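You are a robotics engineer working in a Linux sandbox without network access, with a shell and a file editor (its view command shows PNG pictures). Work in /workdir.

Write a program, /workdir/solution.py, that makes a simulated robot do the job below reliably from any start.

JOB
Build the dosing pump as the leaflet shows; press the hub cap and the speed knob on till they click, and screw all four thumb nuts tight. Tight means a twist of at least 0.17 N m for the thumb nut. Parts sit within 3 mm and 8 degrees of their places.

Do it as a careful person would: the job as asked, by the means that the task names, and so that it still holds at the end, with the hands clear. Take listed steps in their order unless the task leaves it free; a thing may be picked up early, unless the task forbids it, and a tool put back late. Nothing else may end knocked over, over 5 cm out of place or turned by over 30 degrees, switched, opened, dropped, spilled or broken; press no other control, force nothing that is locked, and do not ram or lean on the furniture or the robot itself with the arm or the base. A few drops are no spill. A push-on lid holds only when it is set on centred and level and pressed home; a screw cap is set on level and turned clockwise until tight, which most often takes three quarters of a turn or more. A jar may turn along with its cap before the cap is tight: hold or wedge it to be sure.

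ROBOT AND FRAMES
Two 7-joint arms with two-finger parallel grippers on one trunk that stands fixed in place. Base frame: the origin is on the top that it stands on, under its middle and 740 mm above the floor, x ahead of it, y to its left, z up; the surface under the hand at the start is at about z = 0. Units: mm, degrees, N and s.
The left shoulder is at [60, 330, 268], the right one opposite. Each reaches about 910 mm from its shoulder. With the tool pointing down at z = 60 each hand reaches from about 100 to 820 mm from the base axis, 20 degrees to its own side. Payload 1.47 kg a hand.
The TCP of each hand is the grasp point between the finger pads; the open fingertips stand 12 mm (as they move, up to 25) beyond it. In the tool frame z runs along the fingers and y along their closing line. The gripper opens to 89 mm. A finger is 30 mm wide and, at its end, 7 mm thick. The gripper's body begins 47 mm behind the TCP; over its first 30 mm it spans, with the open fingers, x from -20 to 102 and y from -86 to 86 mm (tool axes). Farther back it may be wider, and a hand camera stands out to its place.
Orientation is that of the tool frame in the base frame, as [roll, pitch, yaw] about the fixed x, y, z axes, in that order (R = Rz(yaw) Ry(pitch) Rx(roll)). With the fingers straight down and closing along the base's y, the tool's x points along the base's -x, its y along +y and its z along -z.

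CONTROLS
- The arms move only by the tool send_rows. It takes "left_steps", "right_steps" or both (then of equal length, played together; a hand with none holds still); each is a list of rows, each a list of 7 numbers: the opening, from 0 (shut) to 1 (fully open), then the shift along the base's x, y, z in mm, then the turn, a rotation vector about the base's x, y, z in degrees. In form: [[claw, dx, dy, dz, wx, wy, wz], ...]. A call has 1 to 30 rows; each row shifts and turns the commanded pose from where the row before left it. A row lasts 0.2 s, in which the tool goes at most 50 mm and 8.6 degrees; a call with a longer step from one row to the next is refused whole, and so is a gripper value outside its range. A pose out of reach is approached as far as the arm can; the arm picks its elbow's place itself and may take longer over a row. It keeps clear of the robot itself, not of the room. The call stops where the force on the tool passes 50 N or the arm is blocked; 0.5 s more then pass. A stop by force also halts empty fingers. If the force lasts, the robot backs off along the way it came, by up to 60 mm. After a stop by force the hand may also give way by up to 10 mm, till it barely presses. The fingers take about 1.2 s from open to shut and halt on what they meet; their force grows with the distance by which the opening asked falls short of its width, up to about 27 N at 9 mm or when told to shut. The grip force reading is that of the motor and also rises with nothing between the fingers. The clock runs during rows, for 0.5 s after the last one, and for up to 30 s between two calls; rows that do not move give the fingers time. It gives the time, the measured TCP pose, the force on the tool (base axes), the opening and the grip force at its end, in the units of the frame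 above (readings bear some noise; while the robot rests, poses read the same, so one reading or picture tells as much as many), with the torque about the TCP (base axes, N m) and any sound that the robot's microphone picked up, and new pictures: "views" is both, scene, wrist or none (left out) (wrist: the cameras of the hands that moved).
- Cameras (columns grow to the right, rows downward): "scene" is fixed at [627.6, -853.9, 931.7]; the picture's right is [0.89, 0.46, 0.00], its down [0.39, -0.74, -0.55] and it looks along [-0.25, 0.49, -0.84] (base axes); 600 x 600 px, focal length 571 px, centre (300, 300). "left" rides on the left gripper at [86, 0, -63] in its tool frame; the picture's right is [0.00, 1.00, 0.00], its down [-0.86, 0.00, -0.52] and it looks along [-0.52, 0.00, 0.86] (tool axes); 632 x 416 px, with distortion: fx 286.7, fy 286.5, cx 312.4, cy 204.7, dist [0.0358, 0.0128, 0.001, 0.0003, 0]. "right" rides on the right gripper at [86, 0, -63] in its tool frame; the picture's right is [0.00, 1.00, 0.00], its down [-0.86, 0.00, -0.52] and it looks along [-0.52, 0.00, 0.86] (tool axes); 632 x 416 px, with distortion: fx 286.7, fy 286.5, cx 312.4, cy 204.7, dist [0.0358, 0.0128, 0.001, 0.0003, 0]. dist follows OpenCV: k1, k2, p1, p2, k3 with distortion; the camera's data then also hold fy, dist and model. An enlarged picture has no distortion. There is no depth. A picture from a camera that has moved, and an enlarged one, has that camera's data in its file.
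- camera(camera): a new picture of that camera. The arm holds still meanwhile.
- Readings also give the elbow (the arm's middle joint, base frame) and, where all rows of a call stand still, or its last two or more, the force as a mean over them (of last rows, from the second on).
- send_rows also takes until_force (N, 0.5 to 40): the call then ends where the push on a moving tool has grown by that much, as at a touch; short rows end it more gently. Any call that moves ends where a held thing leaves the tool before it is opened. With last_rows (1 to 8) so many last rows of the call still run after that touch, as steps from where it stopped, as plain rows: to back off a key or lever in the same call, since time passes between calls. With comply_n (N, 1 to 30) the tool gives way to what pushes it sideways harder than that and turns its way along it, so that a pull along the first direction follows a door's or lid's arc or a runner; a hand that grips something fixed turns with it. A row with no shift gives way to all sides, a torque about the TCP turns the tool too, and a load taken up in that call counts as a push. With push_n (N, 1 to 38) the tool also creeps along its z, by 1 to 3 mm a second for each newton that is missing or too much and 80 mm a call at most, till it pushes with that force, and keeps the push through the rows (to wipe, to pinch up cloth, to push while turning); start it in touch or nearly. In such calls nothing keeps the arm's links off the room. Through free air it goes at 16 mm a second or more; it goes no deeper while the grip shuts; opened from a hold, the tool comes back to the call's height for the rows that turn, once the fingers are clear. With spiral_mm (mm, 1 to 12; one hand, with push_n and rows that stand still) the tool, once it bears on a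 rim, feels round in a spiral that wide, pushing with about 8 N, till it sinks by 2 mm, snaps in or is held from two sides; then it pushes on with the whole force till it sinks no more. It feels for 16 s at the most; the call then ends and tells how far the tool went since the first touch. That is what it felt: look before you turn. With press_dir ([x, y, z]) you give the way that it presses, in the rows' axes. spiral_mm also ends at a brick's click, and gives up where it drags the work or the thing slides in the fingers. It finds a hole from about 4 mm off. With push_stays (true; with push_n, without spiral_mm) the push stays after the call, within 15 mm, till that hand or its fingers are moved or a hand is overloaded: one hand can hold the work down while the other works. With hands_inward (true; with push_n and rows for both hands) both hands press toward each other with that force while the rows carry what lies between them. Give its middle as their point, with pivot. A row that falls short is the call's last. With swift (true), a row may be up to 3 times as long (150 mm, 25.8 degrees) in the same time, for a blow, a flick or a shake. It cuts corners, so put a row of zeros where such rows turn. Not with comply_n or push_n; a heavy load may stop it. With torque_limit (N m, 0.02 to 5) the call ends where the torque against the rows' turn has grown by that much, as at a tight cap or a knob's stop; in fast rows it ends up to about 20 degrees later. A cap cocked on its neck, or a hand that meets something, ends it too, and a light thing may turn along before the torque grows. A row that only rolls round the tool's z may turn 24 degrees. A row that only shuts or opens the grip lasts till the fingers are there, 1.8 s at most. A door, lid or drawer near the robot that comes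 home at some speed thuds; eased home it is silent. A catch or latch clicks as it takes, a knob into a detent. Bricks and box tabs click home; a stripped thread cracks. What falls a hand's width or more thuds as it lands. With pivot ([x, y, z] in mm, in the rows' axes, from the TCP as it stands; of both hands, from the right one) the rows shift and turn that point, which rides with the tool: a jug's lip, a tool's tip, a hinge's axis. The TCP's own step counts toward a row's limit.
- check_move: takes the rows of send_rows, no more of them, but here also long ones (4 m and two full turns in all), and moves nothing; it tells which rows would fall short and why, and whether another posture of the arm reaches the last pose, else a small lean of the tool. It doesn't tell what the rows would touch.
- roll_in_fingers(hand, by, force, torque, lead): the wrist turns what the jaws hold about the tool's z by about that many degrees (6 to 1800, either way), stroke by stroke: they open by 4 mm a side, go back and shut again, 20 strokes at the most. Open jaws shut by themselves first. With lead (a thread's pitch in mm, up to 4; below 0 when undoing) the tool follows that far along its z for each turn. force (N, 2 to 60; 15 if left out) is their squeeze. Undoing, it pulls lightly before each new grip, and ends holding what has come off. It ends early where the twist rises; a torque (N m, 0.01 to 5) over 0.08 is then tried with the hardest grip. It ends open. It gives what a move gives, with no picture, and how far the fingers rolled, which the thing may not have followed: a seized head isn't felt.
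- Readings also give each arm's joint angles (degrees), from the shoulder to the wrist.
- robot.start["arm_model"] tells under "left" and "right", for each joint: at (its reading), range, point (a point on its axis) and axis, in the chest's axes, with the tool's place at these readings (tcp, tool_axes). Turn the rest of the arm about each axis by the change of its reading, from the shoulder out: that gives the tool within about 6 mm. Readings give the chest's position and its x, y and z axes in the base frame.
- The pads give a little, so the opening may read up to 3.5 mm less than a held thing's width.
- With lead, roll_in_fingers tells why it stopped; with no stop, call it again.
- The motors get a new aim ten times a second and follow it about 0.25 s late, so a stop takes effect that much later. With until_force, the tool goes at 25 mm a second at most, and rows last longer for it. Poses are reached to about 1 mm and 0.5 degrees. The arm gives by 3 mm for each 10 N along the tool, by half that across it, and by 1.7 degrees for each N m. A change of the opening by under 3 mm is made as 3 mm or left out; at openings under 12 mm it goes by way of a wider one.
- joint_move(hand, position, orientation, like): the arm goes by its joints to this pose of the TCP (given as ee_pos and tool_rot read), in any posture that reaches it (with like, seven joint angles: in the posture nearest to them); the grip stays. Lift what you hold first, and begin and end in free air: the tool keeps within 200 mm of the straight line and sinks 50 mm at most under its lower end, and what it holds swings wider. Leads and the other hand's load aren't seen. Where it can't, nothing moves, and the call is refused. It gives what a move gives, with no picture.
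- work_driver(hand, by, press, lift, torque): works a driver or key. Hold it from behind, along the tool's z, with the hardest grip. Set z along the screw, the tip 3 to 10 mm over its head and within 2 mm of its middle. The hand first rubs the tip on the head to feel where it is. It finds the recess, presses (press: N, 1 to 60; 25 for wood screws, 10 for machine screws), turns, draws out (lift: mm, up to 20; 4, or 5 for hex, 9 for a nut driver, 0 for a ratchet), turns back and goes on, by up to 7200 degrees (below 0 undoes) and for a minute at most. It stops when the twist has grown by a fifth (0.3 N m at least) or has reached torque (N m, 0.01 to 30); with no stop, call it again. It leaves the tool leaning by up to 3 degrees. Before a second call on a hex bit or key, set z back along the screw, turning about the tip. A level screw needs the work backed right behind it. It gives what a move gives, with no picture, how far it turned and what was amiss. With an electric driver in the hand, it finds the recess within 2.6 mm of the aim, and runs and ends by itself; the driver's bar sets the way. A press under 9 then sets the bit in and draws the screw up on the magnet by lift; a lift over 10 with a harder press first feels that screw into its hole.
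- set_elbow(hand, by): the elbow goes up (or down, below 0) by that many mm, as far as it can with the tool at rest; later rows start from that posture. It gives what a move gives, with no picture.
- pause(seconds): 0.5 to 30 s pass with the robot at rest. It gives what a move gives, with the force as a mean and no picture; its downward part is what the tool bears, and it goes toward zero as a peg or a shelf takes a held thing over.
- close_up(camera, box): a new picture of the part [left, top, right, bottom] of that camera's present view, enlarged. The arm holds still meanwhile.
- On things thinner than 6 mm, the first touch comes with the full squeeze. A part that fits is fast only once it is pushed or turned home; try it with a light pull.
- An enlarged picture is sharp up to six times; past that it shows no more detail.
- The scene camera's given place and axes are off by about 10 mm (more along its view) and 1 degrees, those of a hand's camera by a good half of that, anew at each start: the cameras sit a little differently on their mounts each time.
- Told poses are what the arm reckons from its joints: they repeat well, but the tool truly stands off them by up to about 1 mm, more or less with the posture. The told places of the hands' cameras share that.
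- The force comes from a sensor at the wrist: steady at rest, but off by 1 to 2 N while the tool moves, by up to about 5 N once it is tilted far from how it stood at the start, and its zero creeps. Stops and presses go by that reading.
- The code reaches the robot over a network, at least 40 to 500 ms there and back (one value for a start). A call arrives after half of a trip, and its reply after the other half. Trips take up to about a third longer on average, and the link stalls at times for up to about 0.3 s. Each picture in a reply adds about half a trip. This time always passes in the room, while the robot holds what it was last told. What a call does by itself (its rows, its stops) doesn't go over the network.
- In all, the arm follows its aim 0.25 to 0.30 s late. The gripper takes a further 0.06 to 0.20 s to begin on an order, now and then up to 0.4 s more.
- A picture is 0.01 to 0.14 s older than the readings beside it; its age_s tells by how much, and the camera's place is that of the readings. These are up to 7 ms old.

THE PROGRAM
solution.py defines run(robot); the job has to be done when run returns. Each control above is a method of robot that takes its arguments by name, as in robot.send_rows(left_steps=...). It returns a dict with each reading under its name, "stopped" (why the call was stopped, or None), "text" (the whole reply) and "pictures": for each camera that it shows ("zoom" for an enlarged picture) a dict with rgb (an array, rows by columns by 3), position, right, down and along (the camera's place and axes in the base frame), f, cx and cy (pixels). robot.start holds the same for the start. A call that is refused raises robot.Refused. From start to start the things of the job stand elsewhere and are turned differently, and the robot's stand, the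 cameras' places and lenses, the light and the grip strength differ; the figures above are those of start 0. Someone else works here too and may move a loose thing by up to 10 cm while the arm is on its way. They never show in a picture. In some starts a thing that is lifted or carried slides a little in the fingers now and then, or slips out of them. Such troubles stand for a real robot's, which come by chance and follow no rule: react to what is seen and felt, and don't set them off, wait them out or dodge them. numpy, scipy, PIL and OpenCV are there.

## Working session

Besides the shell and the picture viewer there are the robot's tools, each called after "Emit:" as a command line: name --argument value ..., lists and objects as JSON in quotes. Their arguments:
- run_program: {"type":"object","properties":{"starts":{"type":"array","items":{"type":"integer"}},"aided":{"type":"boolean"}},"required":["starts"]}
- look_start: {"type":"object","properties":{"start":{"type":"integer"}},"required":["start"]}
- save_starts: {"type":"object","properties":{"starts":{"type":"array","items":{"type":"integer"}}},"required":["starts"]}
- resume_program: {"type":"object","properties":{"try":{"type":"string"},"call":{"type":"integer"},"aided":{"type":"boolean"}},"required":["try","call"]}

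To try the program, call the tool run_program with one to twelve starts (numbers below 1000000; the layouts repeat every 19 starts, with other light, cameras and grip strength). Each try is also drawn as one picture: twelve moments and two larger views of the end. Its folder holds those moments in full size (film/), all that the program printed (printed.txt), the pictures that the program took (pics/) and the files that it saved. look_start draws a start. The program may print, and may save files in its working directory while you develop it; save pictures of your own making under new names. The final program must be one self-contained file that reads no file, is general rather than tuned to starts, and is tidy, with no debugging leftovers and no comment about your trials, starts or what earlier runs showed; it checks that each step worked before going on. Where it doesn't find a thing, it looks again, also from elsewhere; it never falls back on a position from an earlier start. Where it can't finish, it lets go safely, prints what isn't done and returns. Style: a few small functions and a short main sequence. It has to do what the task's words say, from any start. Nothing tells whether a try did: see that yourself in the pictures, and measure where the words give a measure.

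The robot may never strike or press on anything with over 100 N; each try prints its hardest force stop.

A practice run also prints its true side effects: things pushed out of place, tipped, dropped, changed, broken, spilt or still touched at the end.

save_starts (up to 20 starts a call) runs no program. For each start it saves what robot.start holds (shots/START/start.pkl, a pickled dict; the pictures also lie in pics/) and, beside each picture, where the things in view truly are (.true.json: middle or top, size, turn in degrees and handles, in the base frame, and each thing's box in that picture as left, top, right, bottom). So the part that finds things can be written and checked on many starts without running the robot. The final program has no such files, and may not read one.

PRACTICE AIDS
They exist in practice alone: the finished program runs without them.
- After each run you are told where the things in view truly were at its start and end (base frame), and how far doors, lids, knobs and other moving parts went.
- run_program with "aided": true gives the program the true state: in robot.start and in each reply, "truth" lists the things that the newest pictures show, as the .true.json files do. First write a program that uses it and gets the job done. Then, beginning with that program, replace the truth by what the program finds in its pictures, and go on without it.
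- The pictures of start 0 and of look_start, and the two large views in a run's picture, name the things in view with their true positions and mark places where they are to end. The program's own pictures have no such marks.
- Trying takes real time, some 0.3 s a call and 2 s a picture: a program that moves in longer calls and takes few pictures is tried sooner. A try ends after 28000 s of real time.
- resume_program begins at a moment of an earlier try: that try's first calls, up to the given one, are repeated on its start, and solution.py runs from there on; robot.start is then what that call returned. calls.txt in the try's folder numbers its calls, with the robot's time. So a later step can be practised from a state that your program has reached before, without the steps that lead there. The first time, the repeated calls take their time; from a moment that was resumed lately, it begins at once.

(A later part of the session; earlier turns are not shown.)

View /workdir/w/sc0.png

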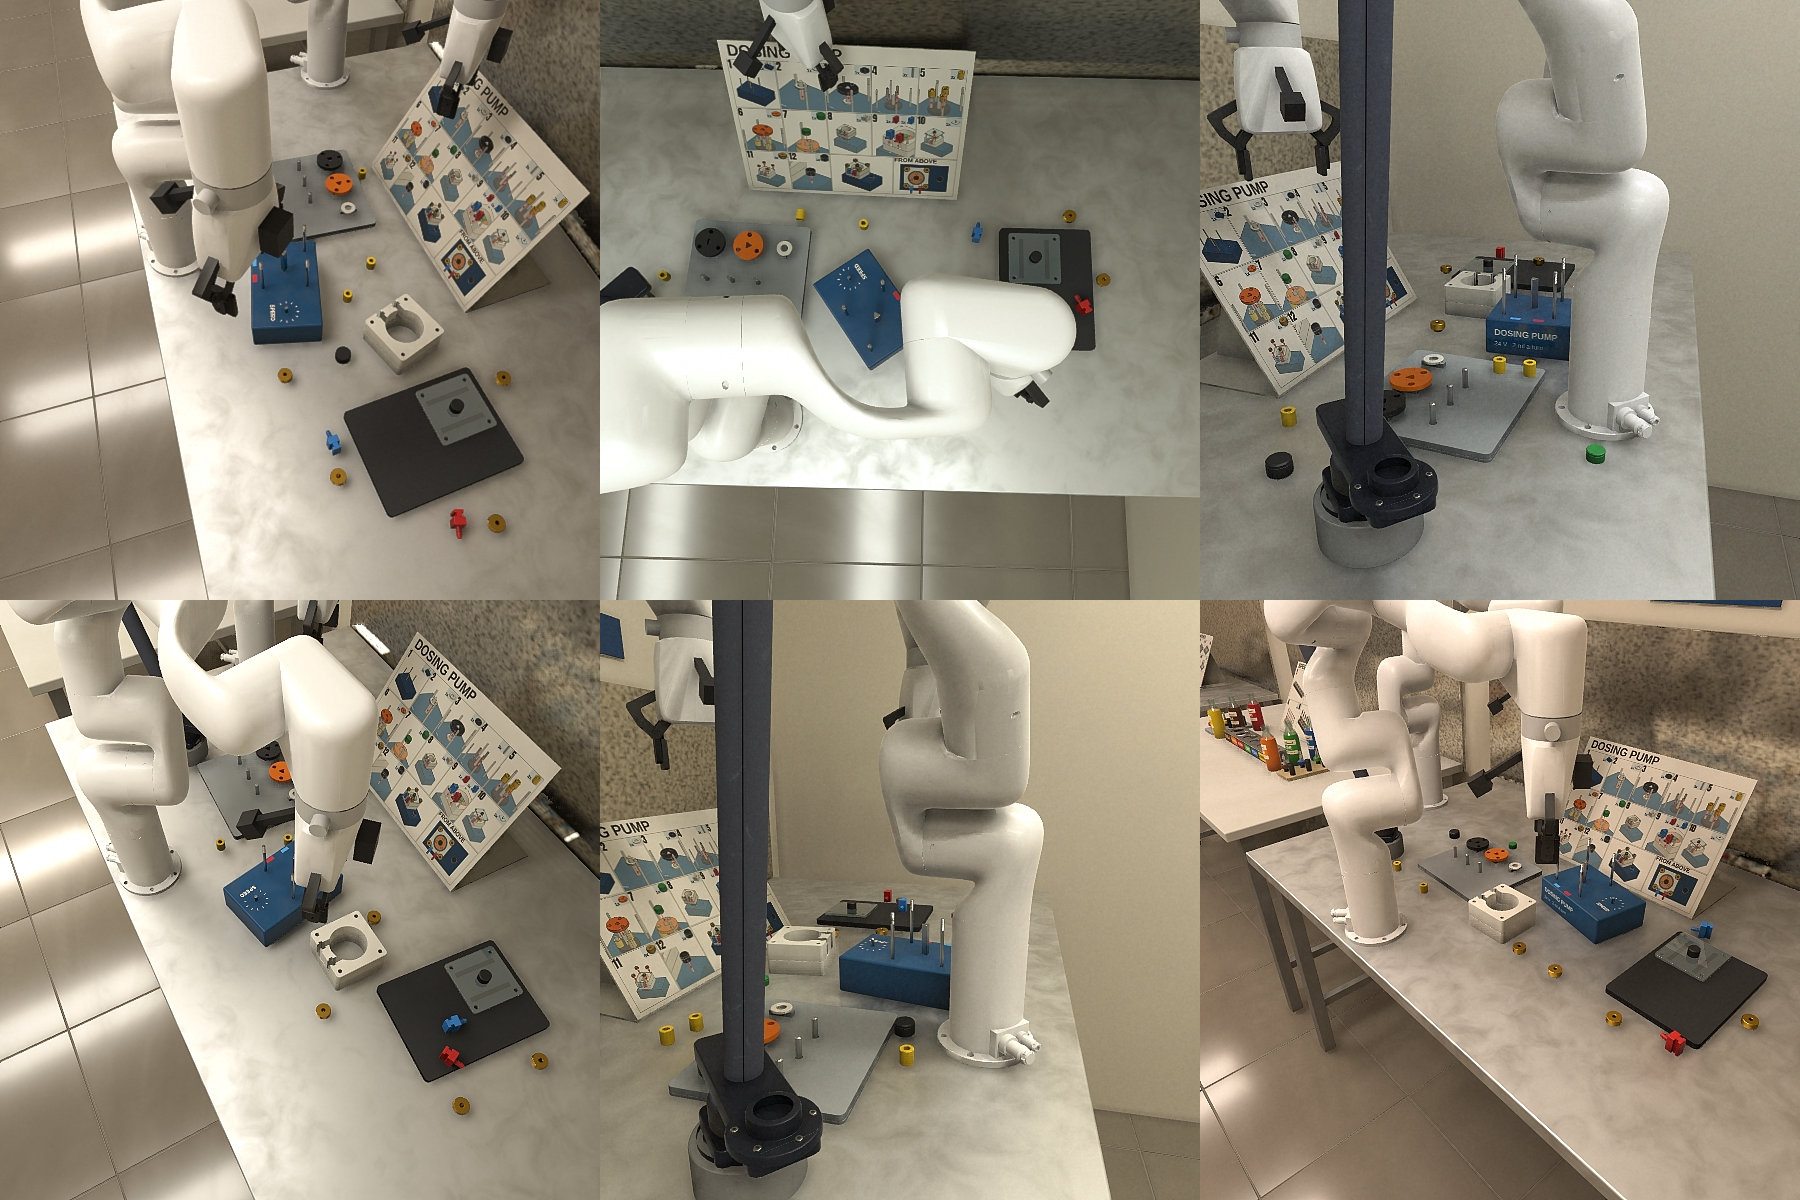

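View /workdir/w/sc6.png

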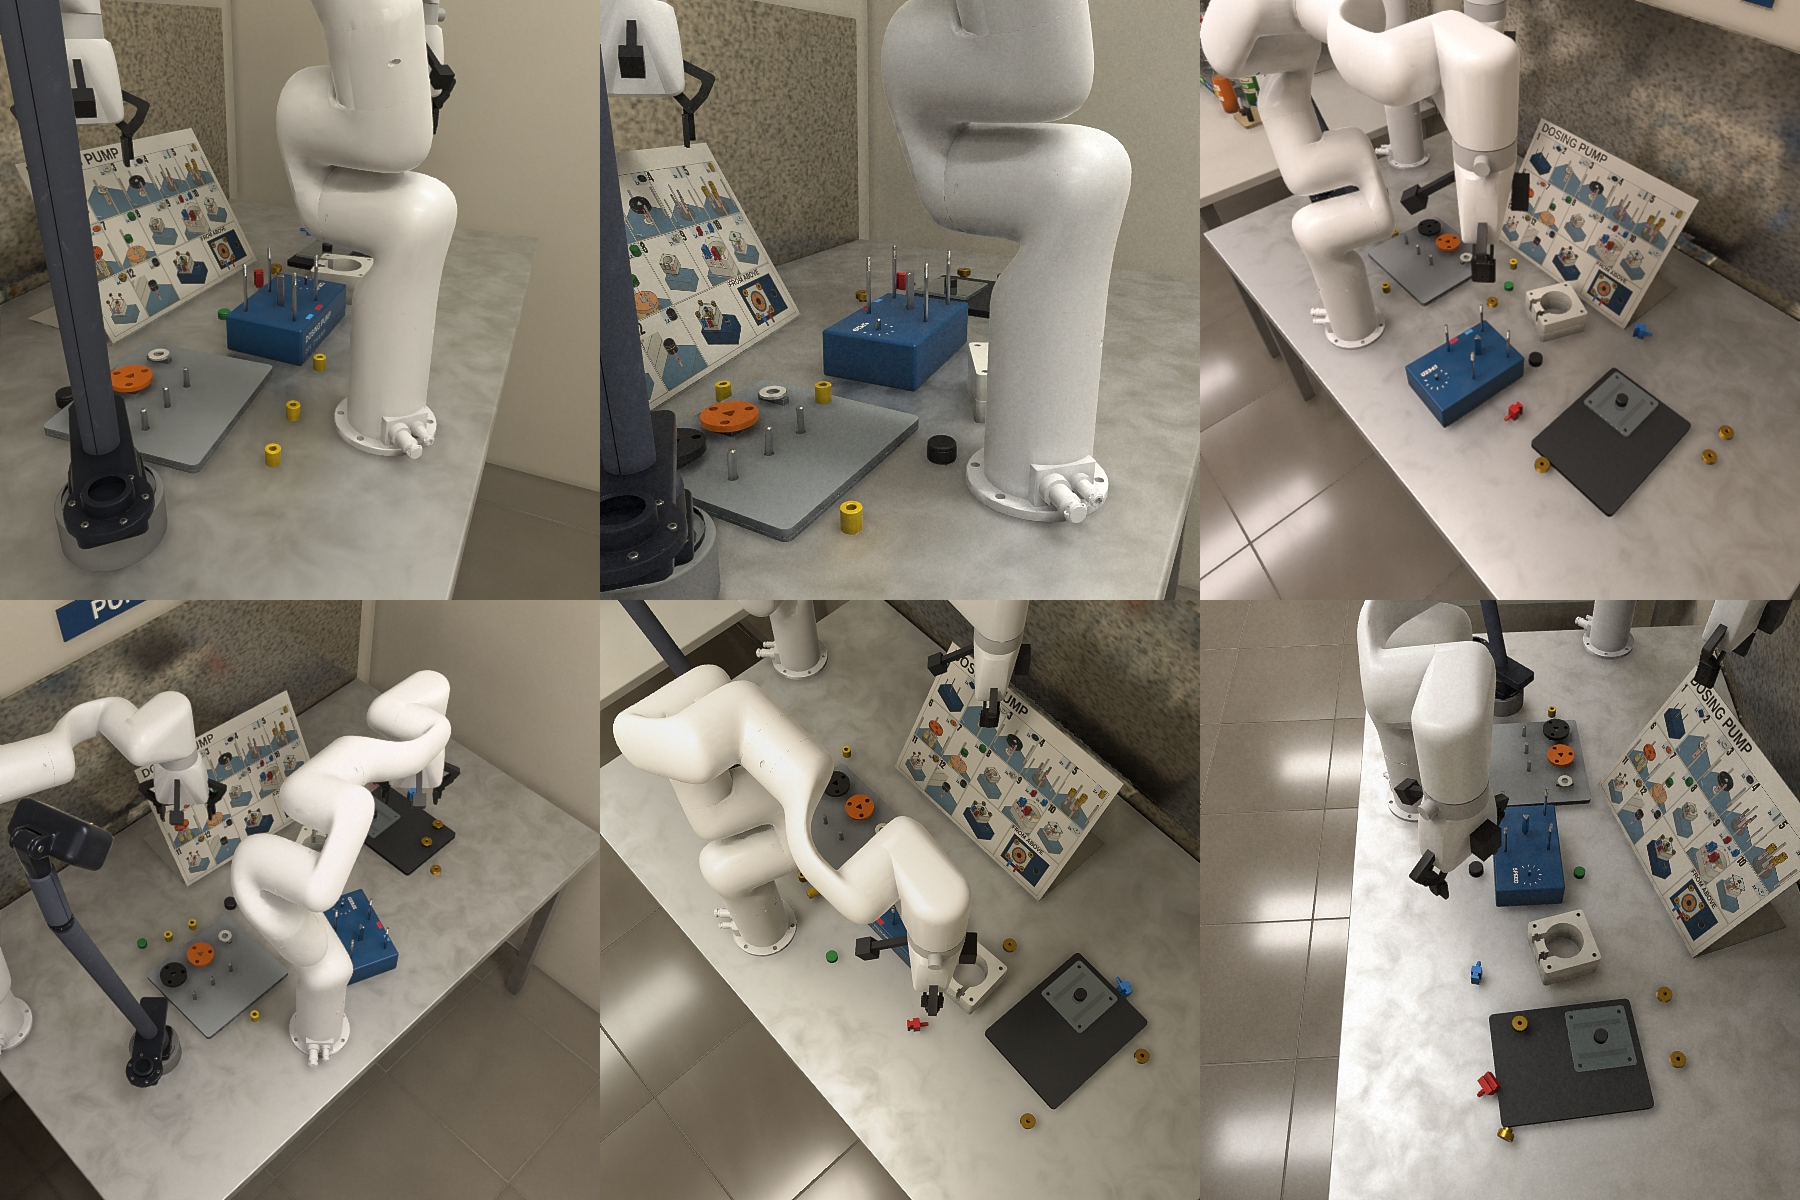

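View /workdir/w/sc12.png

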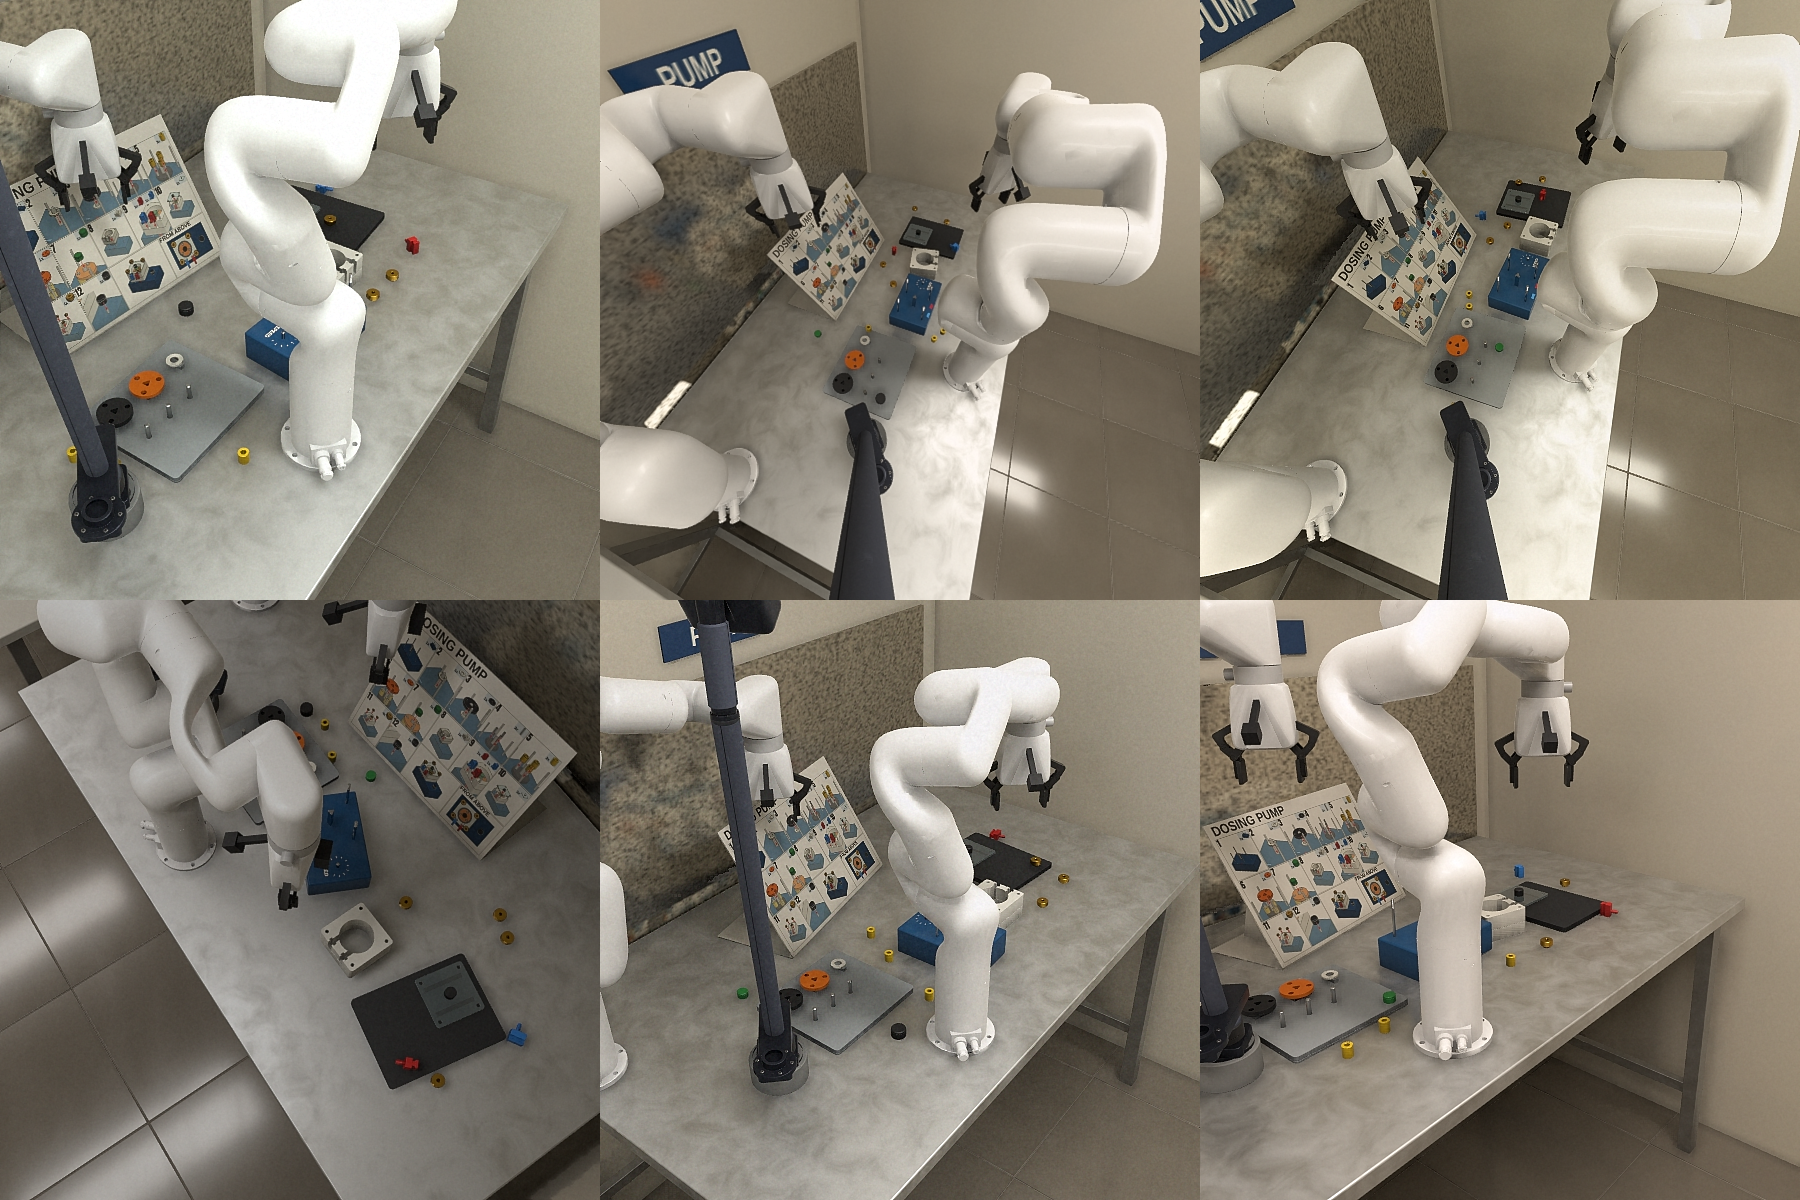

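```bash
cd /workdir; cat > w/list.py <<'E'
import json,pickle,numpy as np,collections
allp=collections.defaultdict(list)
for s in range(19):
    seen={}
    for c in ['scene','left','right']:
        d=json.load(open(f'shots/{s}/pics/000_{c}.true.json'))
        for t in d['things']:
            seen[(t['name'],tuple(t['centre']))]=t
    st=pickle.load(open(f'shots/{s}/start.pkl','rb'))
    print('== ',s,st['left_ee_pos'],st['right_ee_pos'],st['right_tool_rot'],st['chest position'],np.round(st['pictures']['right']['f'],1),st['pictures']['right']['rgb'].shape)
    print('   ','; '.join(f"{k[0]} {[int(a) for a in k[1]]} y{t['yaw']:.0f}"+(f" T{t['tilt']}" if t['tilt'] else '') for k,t in sorted(seen.items())))
    for k,t in seen.items(): allp[k[0]].append((tuple(t['size']),tuple(t['foot_top_z']),tuple(sorted(set(t)-{'name','centre','size','yaw','tilt','foot_top_z','box'}))))
for k,v in allp.items(): print(k,set(v))
E
python3 w/list.py
```

```text
==  0 [463.5, -3.3, 303.9] [375.3, -529.9, 371.0] [180.0, 0.0, 180.0] [-0.0, 0.1, 267.9] 286.7 (416, 632, 3)
    drive disc [221, 29, 25] y-48; inlet fitting [509, -541, 15] y-129; keeper disc [271, -27, 24] y-48; outlet fitting [733, -569, 15] y27; pump cover [666, -399, 30] y-41; pump motor [307, -331, 69] y-59; roller [297, 39, 10] y-30; roller [409, -272, 10] y71; roller [417, -180, 10] y-148; roller pin [169, -18, 22] y-48; roller pin [202, -55, 22] y-48; roller pin [235, -92, 22] y-48; speed knob [456, -390, 9] y128; thrust washer [318, -79, 22] y-48; thumb nut [783, -539, 8] y-49; track housing [534, -311, 28] y-115
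==  1 [506.4, -8.1, 300.8] [375.4, -519.0, 319.8] [-180.0, 0.0, 180.0] [0.2, 0.0, 267.9] 286.7 (416, 632, 3)
    drive disc [200, 0, 25] y-48; inlet fitting [596, -342, 15] y126; keeper disc [250, -56, 24] y-48; outlet fitting [633, -583, 27] y164; pump cover [635, -458, 30] y-45; pump motor [333, -313, 69] y81; roller [91, 16, 10] y-9; roller [367, -73, 9] y132 T90; roller [444, -175, 10] y81; roller pin [148, -47, 22] y-48; roller pin [181, -85, 22] y-48; roller pin [215, -122, 22] y-48; thrust washer [297, -108, 22] y-48; thumb nut [478, -566, 8] y-62; thumb nut [753, -446, 8] y-43; track housing [454, -440, 28] y133
==  2 [391.0, -29.4, 297.5] [367.1, -485.2, 314.1] [-180.0, 0.0, -180.0] [-0.1, -0.1, 268.1] 286.7 (416, 632, 3)
    drive disc [186, -77, 25] y-50; hub cap [-12, -260, 7] y131; inlet fitting [464, -615, 15] y76; keeper disc [234, -134, 24] y-50; outlet fitting [776, -582, 15] y40; pump cover [659, -483, 30] y-46; pump motor [280, -396, 69] y-134; roller [185, -294, 22] y-101; roller [215, -262, 22] y162; roller [238, 29, 10] y17; roller pin [133, -122, 22] y-50; roller pin [165, -160, 22] y-50; roller pin [197, -198, 22] y-50; speed knob [139, 59, 9] y171; thrust washer [280, -187, 22] y-50; track housing [491, -372, 28] y43
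==  3 [318.9, -32.6, 373.2] [451.9, -483.0, 341.2] [-180.0, 0.0, -179.8] [0.1, 0.0, 268.1] 286.7 (416, 632, 3)
    drive disc [187, 37, 25] y-48; hub cap [323, 56, 7] y63; inlet fitting [689, -484, 27] y125; keeper disc [238, -19, 24] y-48; outlet fitting [694, -545, 27] y69; pump cover [723, -388, 30] y-50; pump motor [337, -318, 69] y-123; roller [175, -236, 10] y-180; roller [272, 91, 10] y24; roller [303, -186, 10] y158; roller pin [135, -11, 22] y-48; roller pin [169, -48, 22] y-48; roller pin [203, -85, 22] y-48; speed knob [388, -54, 9] y77; thrust washer [285, -71, 22] y-48; track housing [483, -405, 28] y-45
==  4 [385.1, -71.8, 360.8] [358.3, -441.8, 356.7] [-180.0, 0.0, -179.9] [-0.0, 0.1, 267.9] 286.7 (416, 632, 3)
    hub cap [398, -140, 7] y66; inlet fitting [603, -547, 27] y-134; keeper disc [207, -71, 24] y-46; outlet fitting [735, -585, 15] y-135; pump cover [653, -438, 30] y-46; pump motor [261, -340, 69] y35; roller [75, -216, 10] y63; roller [284, 26, 10] y76; roller [302, -15, 10] y16; roller pin [105, -65, 22] y-46; roller pin [139, -101, 22] y-46; roller pin [174, -138, 22] y-46; speed knob [138, -254, 9] y48; thrust washer [255, -122, 22] y-46; thumb nut [694, -602, 8] y128; track housing [446, -232, 28] y-38
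==  5 [385.9, -65.5, 297.1] [388.9, -509.4, 298.6] [-180.0, 0.1, 180.0] [-0.0, 0.0, 267.9] 286.7 (416, 632, 3)
    drive disc [241, 7, 25] y-48; hub cap [329, 36, 7] y107; inlet fitting [712, -330, 15] y-110; keeper disc [292, -48, 24] y-48; outlet fitting [588, -621, 15] y-141; pump cover [670, -423, 30] y-45; pump motor [500, -261, 69] y-57; roller [53, -88, 10] y-5; roller [134, -186, 10] y-165; roller [276, -255, 9] y-143 T90; roller pin [189, -40, 22] y-48; roller pin [223, -77, 22] y-48; roller pin [257, -114, 22] y-48; speed knob [170, 94, 9] y113; thrust washer [339, -100, 22] y-48; track housing [317, -305, 28] y-133
==  6 [389.9, -35.5, 286.9] [389.0, -521.3, 306.9] [180.0, 0.0, 180.0] [0.1, -0.1, 268.0] 286.7 (416, 632, 3)
    hub cap [425, -219, 7] y32; inlet fitting [799, -522, 15] y156; keeper disc [242, -45, 24] y-41; outlet fitting [547, -319, 15] y77; pump cover [616, -493, 30] y-47; pump motor [332, -304, 69] y-45; roller [41, -177, 10] y-146; roller [114, -228, 10] y132; roller [213, -306, 10] y35; roller pin [140, -49, 22] y-41; roller pin [178, -82, 22] y-41; roller pin [216, -114, 22] y-41; speed knob [247, 37, 9] y-29; thrust washer [295, -90, 22] y-41; thumb nut [559, -661, 20] y-57; track housing [453, -454, 28] y142
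==  7 [462.7, -1.8, 287.5] [409.8, -423.8, 322.4] [180.0, 0.0, 180.0] [0.1, -0.2, 268.0] 286.7 (416, 632, 3)
    drive disc [173, -18, 25] y-45; inlet fitting [558, -361, 15] y-92; keeper disc [226, -71, 24] y-45; outlet fitting [720, -407, 15] y-42; pump cover [631, -461, 30] y-44; pump motor [387, -298, 69] y139; roller [39, -155, 10] y134; roller [261, -173, 22] y92; roller [322, -69, 10] y2; roller pin [124, -67, 22] y-45; roller pin [159, -102, 22] y-45; roller pin [194, -138, 22] y-45; speed knob [127, -264, 9] y162; thrust washer [276, -120, 22] y-45; thumb nut [668, -317, 8] y116; track housing [219, -385, 28] y-107
==  8 [320.3, -24.7, 373.2] [352.5, -490.1, 373.3] [180.0, 0.0, 180.0] [-0.1, -0.1, 268.1] 286.7 (416, 632, 3)
    drive disc [173, -18, 25] y-45; hub cap [379, -193, 7] y45; inlet fitting [665, -319, 15] y76; keeper disc [226, -71, 24] y-45; outlet fitting [400, -529, 15] y-46; pump cover [599, -500, 30] y-43; pump motor [307, -453, 69] y-138; roller [88, -31, 10] y-68; roller [103, -219, 10] y121; roller [387, -124, 10] y-65; roller pin [124, -67, 22] y-45; roller pin [159, -103, 22] y-45; roller pin [194, -138, 22] y-45; speed knob [441, -399, 9] y163; thrust washer [276, -120, 22] y-45; track housing [481, -284, 28] y-68
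==  9 [387.7, -55.3, 306.0] [400.2, -502.0, 348.2] [-179.9, 0.0, -179.9] [-0.0, -0.2, 268.0] 286.7 (416, 632, 3)
    drive disc [173, -18, 25] y-45; hub cap [263, 64, 7] y13; inlet fitting [722, -569, 15] y26; keeper disc [226, -71, 24] y-45; outlet fitting [782, -479, 9] y-63 T90; pump cover [635, -458, 30] y-45; pump motor [274, -403, 69] y23; roller [85, -195, 10] y-81; roller [280, 7, 10] y-24; roller [313, -44, 10] y-134; roller pin [124, -67, 22] y-45; roller pin [159, -102, 22] y-45; roller pin [194, -138, 22] y-45; speed knob [375, -124, 9] y-127; thrust washer [276, -120, 22] y-45; track housing [511, -319, 28] y71
==  10 [462.8, -10.6, 302.9] [383.3, -513.6, 309.0] [-180.0, 0.0, -179.9] [0.1, 0.1, 268.0] 286.7 (416, 632, 3)
    drive disc [173, -18, 25] y-45; hub cap [196, -388, 7] y175; inlet fitting [735, -423, 15] y-152; keeper disc [226, -71, 24] y-45; outlet fitting [363, -514, 15] y99; pump cover [654, -449, 30] y-47; pump motor [332, -304, 69] y-45; roller [124, -225, 10] y179; roller [147, -258, 9] y-53 T90; roller [187, 73, 10] y-53; roller pin [159, -102, 22] y-45; roller pin [194, -138, 22] y-45; speed knob [395, -179, 9] y33; thrust washer [276, -120, 22] y-45; thumb nut [762, -551, 8] y-59; track housing [452, -418, 28] y-41
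==  11 [463.1, -12.2, 364.2] [386.6, -511.7, 288.6] [-180.0, 0.1, 180.0] [-0.1, -0.0, 267.9] 286.7 (416, 632, 3)
    drive disc [164, -6, 25] y-44; hub cap [425, -253, 7] y74; inlet fitting [420, -535, 15] y-149; keeper disc [219, -57, 24] y-44; outlet fitting [563, -669, 11] y-116 T96; pump cover [651, -491, 30] y-41; pump motor [332, -304, 69] y-45; roller [114, 43, 10] y38; roller pin [116, -56, 22] y-44; roller pin [152, -91, 22] y-44; roller pin [188, -125, 22] y-44; speed knob [273, -380, 9] y74; thrust washer [269, -105, 22] y-44; thumb nut [538, -560, 20] y9; thumb nut [686, -353, 8] y-112; track housing [505, -407, 28] y-32
==  12 [461.4, -33.6, 243.5] [356.7, -532.5, 352.5] [180.0, 0.0, -180.0] [0.0, -0.1, 268.0] 286.7 (416, 632, 3)
    drive disc [170, -19, 25] y-46; hub cap [533, -404, 7] y174; inlet fitting [771, -519, 9] y-130 T90; keeper disc [221, -73, 24] y-46; outlet fitting [511, -634, 15] y105; pump cover [668, -413, 30] y-42; pump motor [280, -359, 69] y128; roller [49, -206, 10] y-110; roller [110, 48, 10] y27; roller pin [119, -67, 22] y-46; roller pin [154, -104, 22] y-46; roller pin [188, -140, 22] y-46; speed knob [418, -159, 9] y172; thrust washer [270, -124, 22] y-46; thumb nut [620, -490, 20] y-46; track housing [447, -441, 28] y-46
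==  13 [462.5, -17.0, 349.0] [391.7, -539.5, 318.8] [-180.0, 0.0, -180.0] [0.0, -0.1, 267.8] 286.7 (416, 632, 3)
    drive disc [164, 14, 25] y-45; hub cap [355, 43, 7] y-164; inlet fitting [508, -558, 27] y113; keeper disc [217, -39, 24] y-45; outlet fitting [598, -333, 15] y56; pump cover [635, -458, 30] y-45; pump motor [322, -295, 69] y-45; roller [187, -296, 10] y-63; roller [199, -336, 10] y-138; roller [300, -114, 22] y-19; speed knob [82, -68, 21] y-42; thrust washer [266, -88, 22] y-45; thumb nut [546, -263, 8] y-141; thumb nut [670, -619, 8] y93; thumb nut [807, -527, 8] y139; track housing [474, -403, 28] y-32
==  14 [388.5, -48.6, 334.8] [367.0, -525.0, 360.9] [179.9, 0.0, -180.0] [0.0, -0.1, 268.1] 286.7 (416, 632, 3)
    dosing pump leaflet [487, -70, 133] y-44; drive disc [173, -18, 25] y-45; hub cap [173, -168, 19] y-42; inlet fitting [639, -333, 15] y148; keeper disc [226, -71, 24] y-45; outlet fitting [615, -567, 27] y-135; pump cover [634, -479, 30] y-43; pump motor [322, -311, 69] y-49; roller [325, -148, 10] y71; roller [363, -165, 10] y-81; thrust washer [276, -120, 22] y-45; thumb nut [523, -312, 8] y-51; thumb nut [559, -396, 8] y-69; thumb nut [709, -627, 8] y26; thumb nut [720, -528, 20] y-40; track housing [455, -456, 28] y-48
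==  15 [387.8, -53.5, 331.5] [315.2, -468.2, 291.4] [-179.9, 0.1, 180.0] [0.0, 0.1, 267.9] 286.7 (416, 632, 3)
    drive disc [173, -18, 25] y-45; hub cap [406, -105, 7] y-123; inlet fitting [764, -588, 9] y-97 T90; keeper disc [226, -71, 24] y-45; outlet fitting [566, -686, 27] y-89; pump cover [627, -543, 30] y-55; pump motor [354, -285, 69] y-70; roller [288, -2, 10] y-158; roller [318, -77, 10] y102; speed knob [241, 29, 9] y94; thrust washer [276, -120, 22] y-45; thumb nut [521, -373, 8] y-70; thumb nut [629, -703, 8] y168; thumb nut [706, -362, 8] y87; thumb nut [725, -406, 8] y-44; track housing [436, -475, 28] y-43
==  16 [462.5, -9.4, 271.2] [394.3, -506.3, 300.2] [-180.0, 0.0, 180.0] [0.1, -0.2, 267.9] 286.7 (416, 632, 3)
    drive disc [173, -18, 25] y-45; hub cap [227, 71, 7] y-164; inlet fitting [585, -334, 15] y-93; keeper disc [226, -71, 24] y-45; outlet fitting [787, -570, 9] y-125 T90; pump cover [683, -468, 30] y-50; pump motor [308, -358, 69] y47; roller [168, -289, 10] y-130; roller [303, -226, 10] y59; roller [392, -198, 10] y126; roller pin [124, -67, 22] y-45; roller pin [159, -102, 22] y-45; roller pin [194, -138, 22] y-45; speed knob [73, -217, 9] y-98; thrust washer [276, -120, 22] y-45; track housing [430, -473, 28] y44
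==  17 [317.5, -42.8, 372.6] [383.1, -514.1, 337.8] [-179.9, 0.1, 180.0] [-0.0, -0.1, 267.9] 286.7 (416, 632, 3)
    drive disc [151, -11, 25] y-45; hub cap [165, -225, 19] y-49; inlet fitting [804, -517, 15] y112; keeper disc [203, -64, 24] y-45; outlet fitting [515, -689, 15] y-29; pump cover [603, -496, 30] y-45; pump motor [342, -306, 69] y-44; roller [25, -170, 10] y108; roller [90, -221, 10] y-21; roller [299, -446, 10] y-3; roller pin [101, -60, 22] y-45; roller pin [136, -96, 22] y-45; roller pin [171, -131, 22] y-45; speed knob [211, -355, 9] y160; thrust washer [253, -114, 22] y-45; track housing [469, -426, 28] y30
==  18 [462.3, -11.7, 298.3] [337.5, -413.6, 347.0] [-180.0, 0.0, -180.0] [-0.2, -0.0, 268.1] 286.7 (416, 632, 3)
    drive disc [122, -31, 25] y-44; inlet fitting [678, -615, 15] y173; keeper disc [176, -83, 24] y-44; outlet fitting [514, -674, 15] y-110; pump cover [628, -463, 30] y-46; pump motor [337, -289, 69] y15; roller [217, -380, 10] y-58; roller [290, -94, 9] y124 T90; roller [358, -86, 10] y58; roller pin [73, -82, 22] y-44; roller pin [109, -116, 22] y-44; roller pin [145, -151, 22] y-44; speed knob [291, 13, 9] y-109; thrust washer [226, -132, 22] y-44; thumb nut [563, -536, 20] y-155; track housing [413, -460, 28] y-52
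pump motor {((190.0, 125.0, 138.0), (0.0, 138.0), ())}
thrust washer {((30.0, 30.0, 4.0), (20.0, 24.0), ())}
drive disc {((58.0, 58.0, 9.0), (20.0, 29.0), ())}
roller pin {((8.0, 8.0, 36.0), (4.0, 40.0), ())}
roller {((18.0, 17.0, 20.0), (-4.0, 21.0), ()), ((18.0, 17.0, 20.0), (0.0, 17.0), ()), ((18.0, 17.0, 20.0), (0.0, 20.0), ()), ((18.0, 17.0, 20.0), (12.0, 32.0), ())}
keeper disc {((58.0, 58.0, 7.0), (20.0, 27.0), ())}
track housing {((100.0, 100.0, 56.0), (0.0, 56.0), ())}
inlet fitting {((18.0, 39.0, 29.0), (0.0, 18.0), ()), ((18.0, 39.0, 29.0), (12.0, 41.0), ()), ((18.0, 39.0, 29.0), (0.0, 29.0), ())}
outlet fitting {((18.0, 39.0, 29.0), (-7.0, 29.0), ()), ((18.0, 39.0, 29.0), (0.0, 18.0), ()), ((18.0, 39.0, 29.0), (12.0, 41.0), ()), ((18.0, 39.0, 29.0), (0.0, 29.0), ())}
pump cover {((100.0, 100.0, 20.0), (20.0, 40.0), ())}
speed knob {((28.0, 28.0, 18.0), (0.0, 18.0), ()), ((28.0, 28.0, 18.0), (12.0, 30.0), ())}
thumb nut {((25.0, 25.0, 16.0), (0.0, 16.0), ()), ((25.0, 25.0, 16.0), (12.0, 28.0), ())}
hub cap {((22.0, 22.0, 13.0), (12.0, 25.0), ()), ((22.0, 22.0, 13.0), (0.0, 13.0), ())}
dosing pump leaflet {((420.0, 193.0, 265.0), (0.0, 265.0), ())}
```

```bash
cd /workdir; cat > solution.py <<'E'
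import numpy as np, os, time
def run(robot):
    print(os.getcwd(), os.listdir('.'))
    print([a for a in dir(robot) if not a.startswith('_')])
    print(robot.start.get('truth'))
    r=robot.send_rows(left_steps=[[1,0,40,15,0,0,0]]*6)
    print(r)
    for y0,y1 in [(55,125),(100,165),(140,205)]:
        for x0 in (115,200,285):
            t=time.time()
            r=robot.close_up(camera='scene',box=[x0,y0-10,x0+95,y0+85])
            print(time.time()-t, r['time'] if 'time' in r else None, {k:(v if k!='rgb' else v.shape) for k,v in r['pictures']['zoom'].items()})
    print(r)
E
```

```text
(no output)
```

Emit:
run_program --starts '[1]' --aided true

```text
start 1: the program ran to its end; ended at 3 s after 10 calls; force stops 1, the hardest at 50 N; side effects: none; picture: runs/002_start1/film.png
truly, at the start (base frame, mm): pump motor middle [333.0, -313.0, 69.0], turned 81.0 degrees; thrust washer middle [297.0, -108.0, 22.0], turned -48.0 degrees; drive disc middle [200.0, 0.0, 25.0], turned -48.0 degrees; roller pin middle [148.0, -47.0, 22.0], turned -48.0 degrees; roller middle [367.0, -73.0, 9.0], turned 132.0 degrees; roller pin middle [181.0, -85.0, 22.0], turned -48.0 degrees; roller middle [91.0, 16.0, 10.0], turned -9.0 degrees; roller pin middle [215.0, -122.0, 22.0], turned -48.0 degrees; roller middle [444.0, -175.0, 10.0], turned 81.0 degrees; keeper disc middle [250.0, -56.0, 24.0], turned -48.0 degrees; track housing middle [454.0, -440.0, 28.0], turned 133.0 degrees; inlet fitting middle [596.0, -342.0, 15.0], turned 126.0 degrees; outlet fitting middle [633.0, -583.0, 27.0], turned 164.0 degrees; pump cover middle [635.0, -458.0, 30.0], turned -45.0 degrees; thumb nut middle [753.0, -446.0, 8.0], turned -43.0 degrees; thumb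 nut middle [478.0, -566.0, 8.0], turned -62.0 degrees
truly, at the end (base frame, mm): pump motor middle [333.0, -313.0, 69.0], turned 81.0 degrees; thrust washer middle [297.0, -108.0, 22.0], turned -48.0 degrees; drive disc middle [200.0, 0.0, 25.0], turned -48.0 degrees; roller pin middle [148.0, -47.0, 22.0], turned -48.0 degrees; roller middle [367.0, -73.0, 9.0], turned 132.0 degrees; roller pin middle [181.0, -85.0, 22.0], turned -48.0 degrees; roller middle [91.0, 16.0, 10.0], turned -9.0 degrees; roller pin middle [215.0, -122.0, 22.0], turned -48.0 degrees; roller middle [444.0, -175.0, 10.0], turned 81.0 degrees; keeper disc middle [250.0, -56.0, 24.0], turned -48.0 degrees; track housing middle [454.0, -440.0, 28.0], turned 133.0 degrees; inlet fitting middle [596.0, -342.0, 15.0], turned 126.0 degrees; outlet fitting middle [633.0, -583.0, 27.0], turned 164.0 degrees; pump cover middle [635.0, -458.0, 30.0], turned -45.0 degrees; thumb nut middle [753.0, -446.0, 8.0], turned -43.0 degrees; thumb nut middle [478.0, -566.0, 8.0], turned -62.0 degrees
122.0, 22.0], 'size': [8.0, 8.0, 36.0], 'yaw': -48.0, 'tilt': 0, 'foot_top_z': [4.0, 40.0]}, {'name': 'roller', 'centre': [444.0, -175.0, 10.0], 'size': [18.0, 17.0, 20.0], 'yaw': 81.0, 'tilt': 0, 'foot_top_z': [0.0, 20.0]}, {'name': 'keeper disc', 'centre': [250.0, -56.0, 24.0], 'size': [58.0, 58.0, 7.0], 'yaw': -48.0, 'tilt': 0, 'foot_top_z': [20.0, 27.0]}, {'name': 'track housing', 'centre': [454.0, -440.0, 28.0], 'size': [100.0, 100.0, 56.0], 'yaw': 133.0, 'tilt': 0, 'foot_top_z': [0.0, 56.0]}, {'name': 'inlet fitting', 'centre': [596.0, -342.0, 15.0], 'size': [18.0, 39.0, 29.0], 'yaw': 126.0, 'tilt': 0, 'foot_top_z': [0.0, 29.0]}, {'name': 'outlet fitting', 'centre': [633.0, -583.0, 27.0], 'size': [18.0,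 39.0, 29.0], 'yaw': 164.0, 'tilt': 0, 'foot_top_z': [12.0, 41.0]}, {'name': 'pump cover', 'centre': [635.0, -458.0, 30.0], 'size': [100.0, 100.0, 20.0], 'yaw': -45.0, 'tilt': 0, 'foot_top_z': [20.0, 40.0]}, {'name': 'thumb nut', 'centre': [753.0, -446.0, 8.0], 'size': [25.0, 25.0, 16.0], 'yaw': -43.0, 'tilt': 0, 'foot_top_z': [0.0, 16.0]}, {'name': 'thumb nut', 'centre': [478.0, -566.0, 8.0], 'size': [25.0, 25.0, 16.0], 'yaw': -62.0, 'tilt': 0, 'foot_top_z': [0.0, 16.0]}], 'pictures': {'zoom': {'position': array([ 244. , -491.8, 1076.8]), 'right': array([ 0.7165, -0.6976,  0.    ]), 'down': array([-0.6836, -0.7022, -0.1992]), 'along': array([ 0.139 ,  0.1427, -0.98  ]), 'f': 3516.2, 'cx': 94.7, 'cy': 1073.7, 'age_s': 0.038, 'rgb': array([[[185, 182, 161],
        [180, 177, 156],
        [179, 175, 155],
        ...,
        [110, 109,  95],
        [109, 107,  93],
        [107, 105,  91]],

       [[180, 177, 156],
        [179, 177, 156],
        [181, 177, 158],
        ...,
        [108, 107,  93],
        [108, 106,  92],
        [105, 103,  90]],

       [[180, 177, 156],
        [180, 178, 157],
        [181, 177, 158],
        ...,
        [106, 105,  92],
        [106, 105,  92],
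        [105, 103,  90]],

       ...,

       [[149, 149, 136],
        [150, 150, 136],
        [150, 151, 137],
        ...,
        [ 33,  68,  99],
        [ 34,  66,  95],
        [ 37,  68,  94]],

       [[149, 150, 136],
        [149, 150, 136],
        [151, 151, 137],
        ...,
        [ 32,  67,  98],
        [ 34,  67,  96],
        [ 36,  66,  94]],

       [[150, 151, 137],
        [150, 151, 137],
        [151, 150, 137],
        ...,
        [ 33,  68,  98],
        [ 35,  68,  96],
        [ 36,  66,  93]]], shape=(600, 600, 3), dtype=uint8)}}}
```

```bash
cd /workdir; ls -R runs/002_start1; cat runs/002_start1/calls.txt; head -c 3500 runs/002_start1/printed.txt | cut -c1-1800; grep -a -o "^[0-9.]* [0-9.]* {.*" runs/002_start1/printed.txt | cut -c1-60; grep -a -o "'text': '[^']*'" runs/002_start1/printed.txt | head -3
```

```text
runs/002_start1:
calls.txt
film
film.png
pics
printed.txt
solution.py

runs/002_start1/film:
00_0s.png
01_0s.png
02_0s.png
03_0s.png
04_0s.png
05_0s.png
06_3s.png
07_3s.png
08_3s.png
09_3s.png
10_3s.png
11_3s.png

runs/002_start1/pics:
000_left.json
000_left.png
000_right.json
000_right.png
000_scene.json
000_scene.png
002_zoom.json
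002_zoom.png
003_zoom.json
003_zoom.png
004_zoom.json
004_zoom.png
005_zoom.json
005_zoom.png
006_zoom.json
006_zoom.png
007_zoom.json
007_zoom.png
008_zoom.json
008_zoom.png
009_zoom.json
009_zoom.png
010_zoom.json
010_zoom.png
1 1.7 s send_rows
2 1.9 s close_up
3 2.0 s close_up
4 2.2 s close_up
5 2.4 s close_up
6 2.6 s close_up
7 2.8 s close_up
8 3.0 s close_up
9 3.2 s close_up
10 3.4 s close_up
/workdir/runs/002_start1 ['.link', 'solution.py', 'printed.txt', 'pics']
['Refused', 'start']
[{'name': 'pump motor', 'centre': [333.0, -313.0, 69.0], 'size': [190.0, 125.0, 138.0], 'yaw': 81.0, 'tilt': 0, 'foot_top_z': [0.0, 138.0]}, {'name': 'thrust washer', 'centre': [297.0, -108.0, 22.0], 'size': [30.0, 30.0, 4.0], 'yaw': -48.0, 'tilt': 0, 'foot_top_z': [20.0, 24.0]}, {'name': 'drive disc', 'centre': [200.0, 0.0, 25.0], 'size': [58.0, 58.0, 9.0], 'yaw': -48.0, 'tilt': 0, 'foot_top_z': [20.0, 29.0]}, {'name': 'roller pin', 'centre': [148.0, -47.0, 22.0], 'size': [8.0, 8.0, 36.0], 'yaw': -48.0, 'tilt': 0, 'foot_top_z': [4.0, 40.0]}, {'name': 'roller', 'centre': [367.0, -73.0, 9.0], 'size': [18.0, 17.0, 20.0], 'yaw': 132.0, 'tilt': 90, 'foot_top_z': [-4.0, 21.0]}, {'name': 'roller pin', 'centre': [181.0, -85.0, 22.0], 'size': [8.0, 8.0, 36.0], 'yaw': -48.0, 'tilt': 0, 'foot_top_z': [4.0, 40.0]}, {'name': 'roller', 'centre': [91.0, 16.0, 10.0], 'size': [18.0, 17.0, 20.0], 'yaw': -9.0, 'tilt': 0, 'foot_top_z': [0.0, 20.0]}, {'name': 'roller pin', 'centre': [215.0, -122.0, 22.0], 'size': [8.0, 8.0, 36.0], 'yaw': -48.0, 'tilt': 0, 'foot_top_z': [4.0, 40.0]}, {'name': 'roller', 'centre': [444.0, -175.0, 10.0], 'size': [18.0, 17.0, 20.0], 'yaw': 81.0, 'tilt': 0, 'foot_top_z': [0.0, 20.0]}, {'name': 'keeper disc', 'centre': [250.0, -56.0, 24.0], 'size': [58.0, 58.0, 7.0], 'yaw': -48.0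, 'tilt': 0, 'foot_top_z': [20.0, 27.0]}, {'name': 'track housing', 'centre': [454.0, -440.0, 28.0], 'size': [100.0, 100.0, 56.0], 'yaw': 133.0, 'tilt': 0, 'foot_top_z': [0.0, 56.0]}, {'name': 'inlet fitting', 'centre': [596.0, -342.0, 15.0], 'size': [18.0, 39.0, 29.0], 'yaw': 126.0, 'tilt': 0, 'foot_top_z': [0.0, 29.0]}, {'name': 'outlet fitting', 'centre': [633.0, -583.0, 27.0], 'size': [18.0, 39.0, 29.0], 'yaw': 164.0, 'tilt': 0, 'foot_top_z': [12.0, 41.0]}, {'name': 'pump cover', 'cen
{'stopped': 'stopped in row 6 (left hand): the force on the tool passed its limit at 50 N (the readings are from after the stop); the commanded pose is now the measured one', 'text': "time: 1.7\nleft_ee_pos: [505.9, 162.4, 366.5]\nleft_tool_rot: [-179.8, 0.4, -179.6]\nleft_ft_force: [-1.2, -1.9, 0.1]\nleft_wrist_torque: [0.16, -0.05, 0.13]\nleft_width: 88.9\nleft_grasp_force: 0.1\nleft_joint angles: [8.6, -0.3, 11.9, 94.6, 0.1, 85.2, -159.1]\nleft_elbow: [108.0, 311.9, 560.9]\nright_ee_pos: [375.7, -518.5, 319.7]\nright_tool_rot: [-180.0, 0.0, 180.0]\nright_ft_force: [-0.1, -0.1, 0.2]\nright_wrist_torque: [0.02, -0.02, 0.0]\nright_width: 88.9\nright_grasp_force: 0.0\nright_joint angles: [-58.5, -23.8, 22.5, 123.1, 9.1, 79.2, 140.5]\nright_elbow: [38.9, -256.9, 555.8]\nleft joints allow a turn about the tool's z of: [10.0, -330.0]\nchest position: [0.2, 0.0, 267.9]\nchest axes: [[1.0, 0.0, 0.0], [0.0, 1.0, 0.0], [0.0, 0.0, 1.0]]\nstops so far: 1, the hardest at 50 N\nstopped in row 6 (left hand): the force on the tool passed its limit at 50 N (the readings are from after the stop); the commanded pose is now the measured one", 'time': 1.7, 'left_ee_pos': [505.9, 162.4, 366.5], 'left_tool_rot': [-179.8, 0.4
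'text': '6.32 times; it has an f, cx and cy of its own'
```

View /workdir/runs/002_start1/film.png

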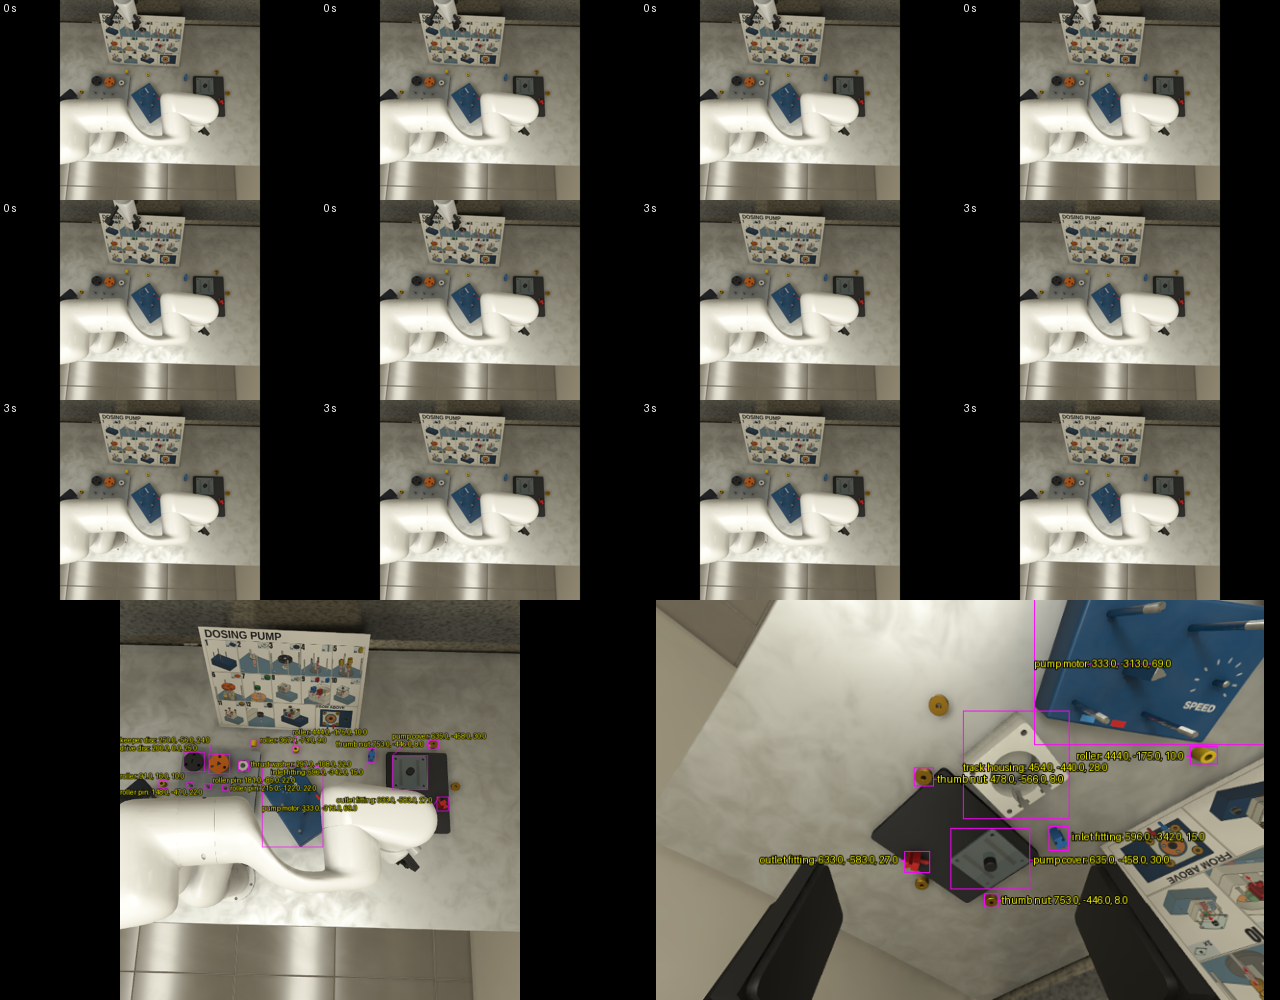

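```bash
cd /workdir; python3 -c "
import cv2,numpy as np
ims=[cv2.imread(f'runs/002_start1/pics/{i:03d}_zoom.png') for i in range(2,11)]
for k in range(3): cv2.imwrite(f'w/leaf{k}.png',np.hstack(ims[3*k:3*k+3]))
"
```

```text
(no output)
```

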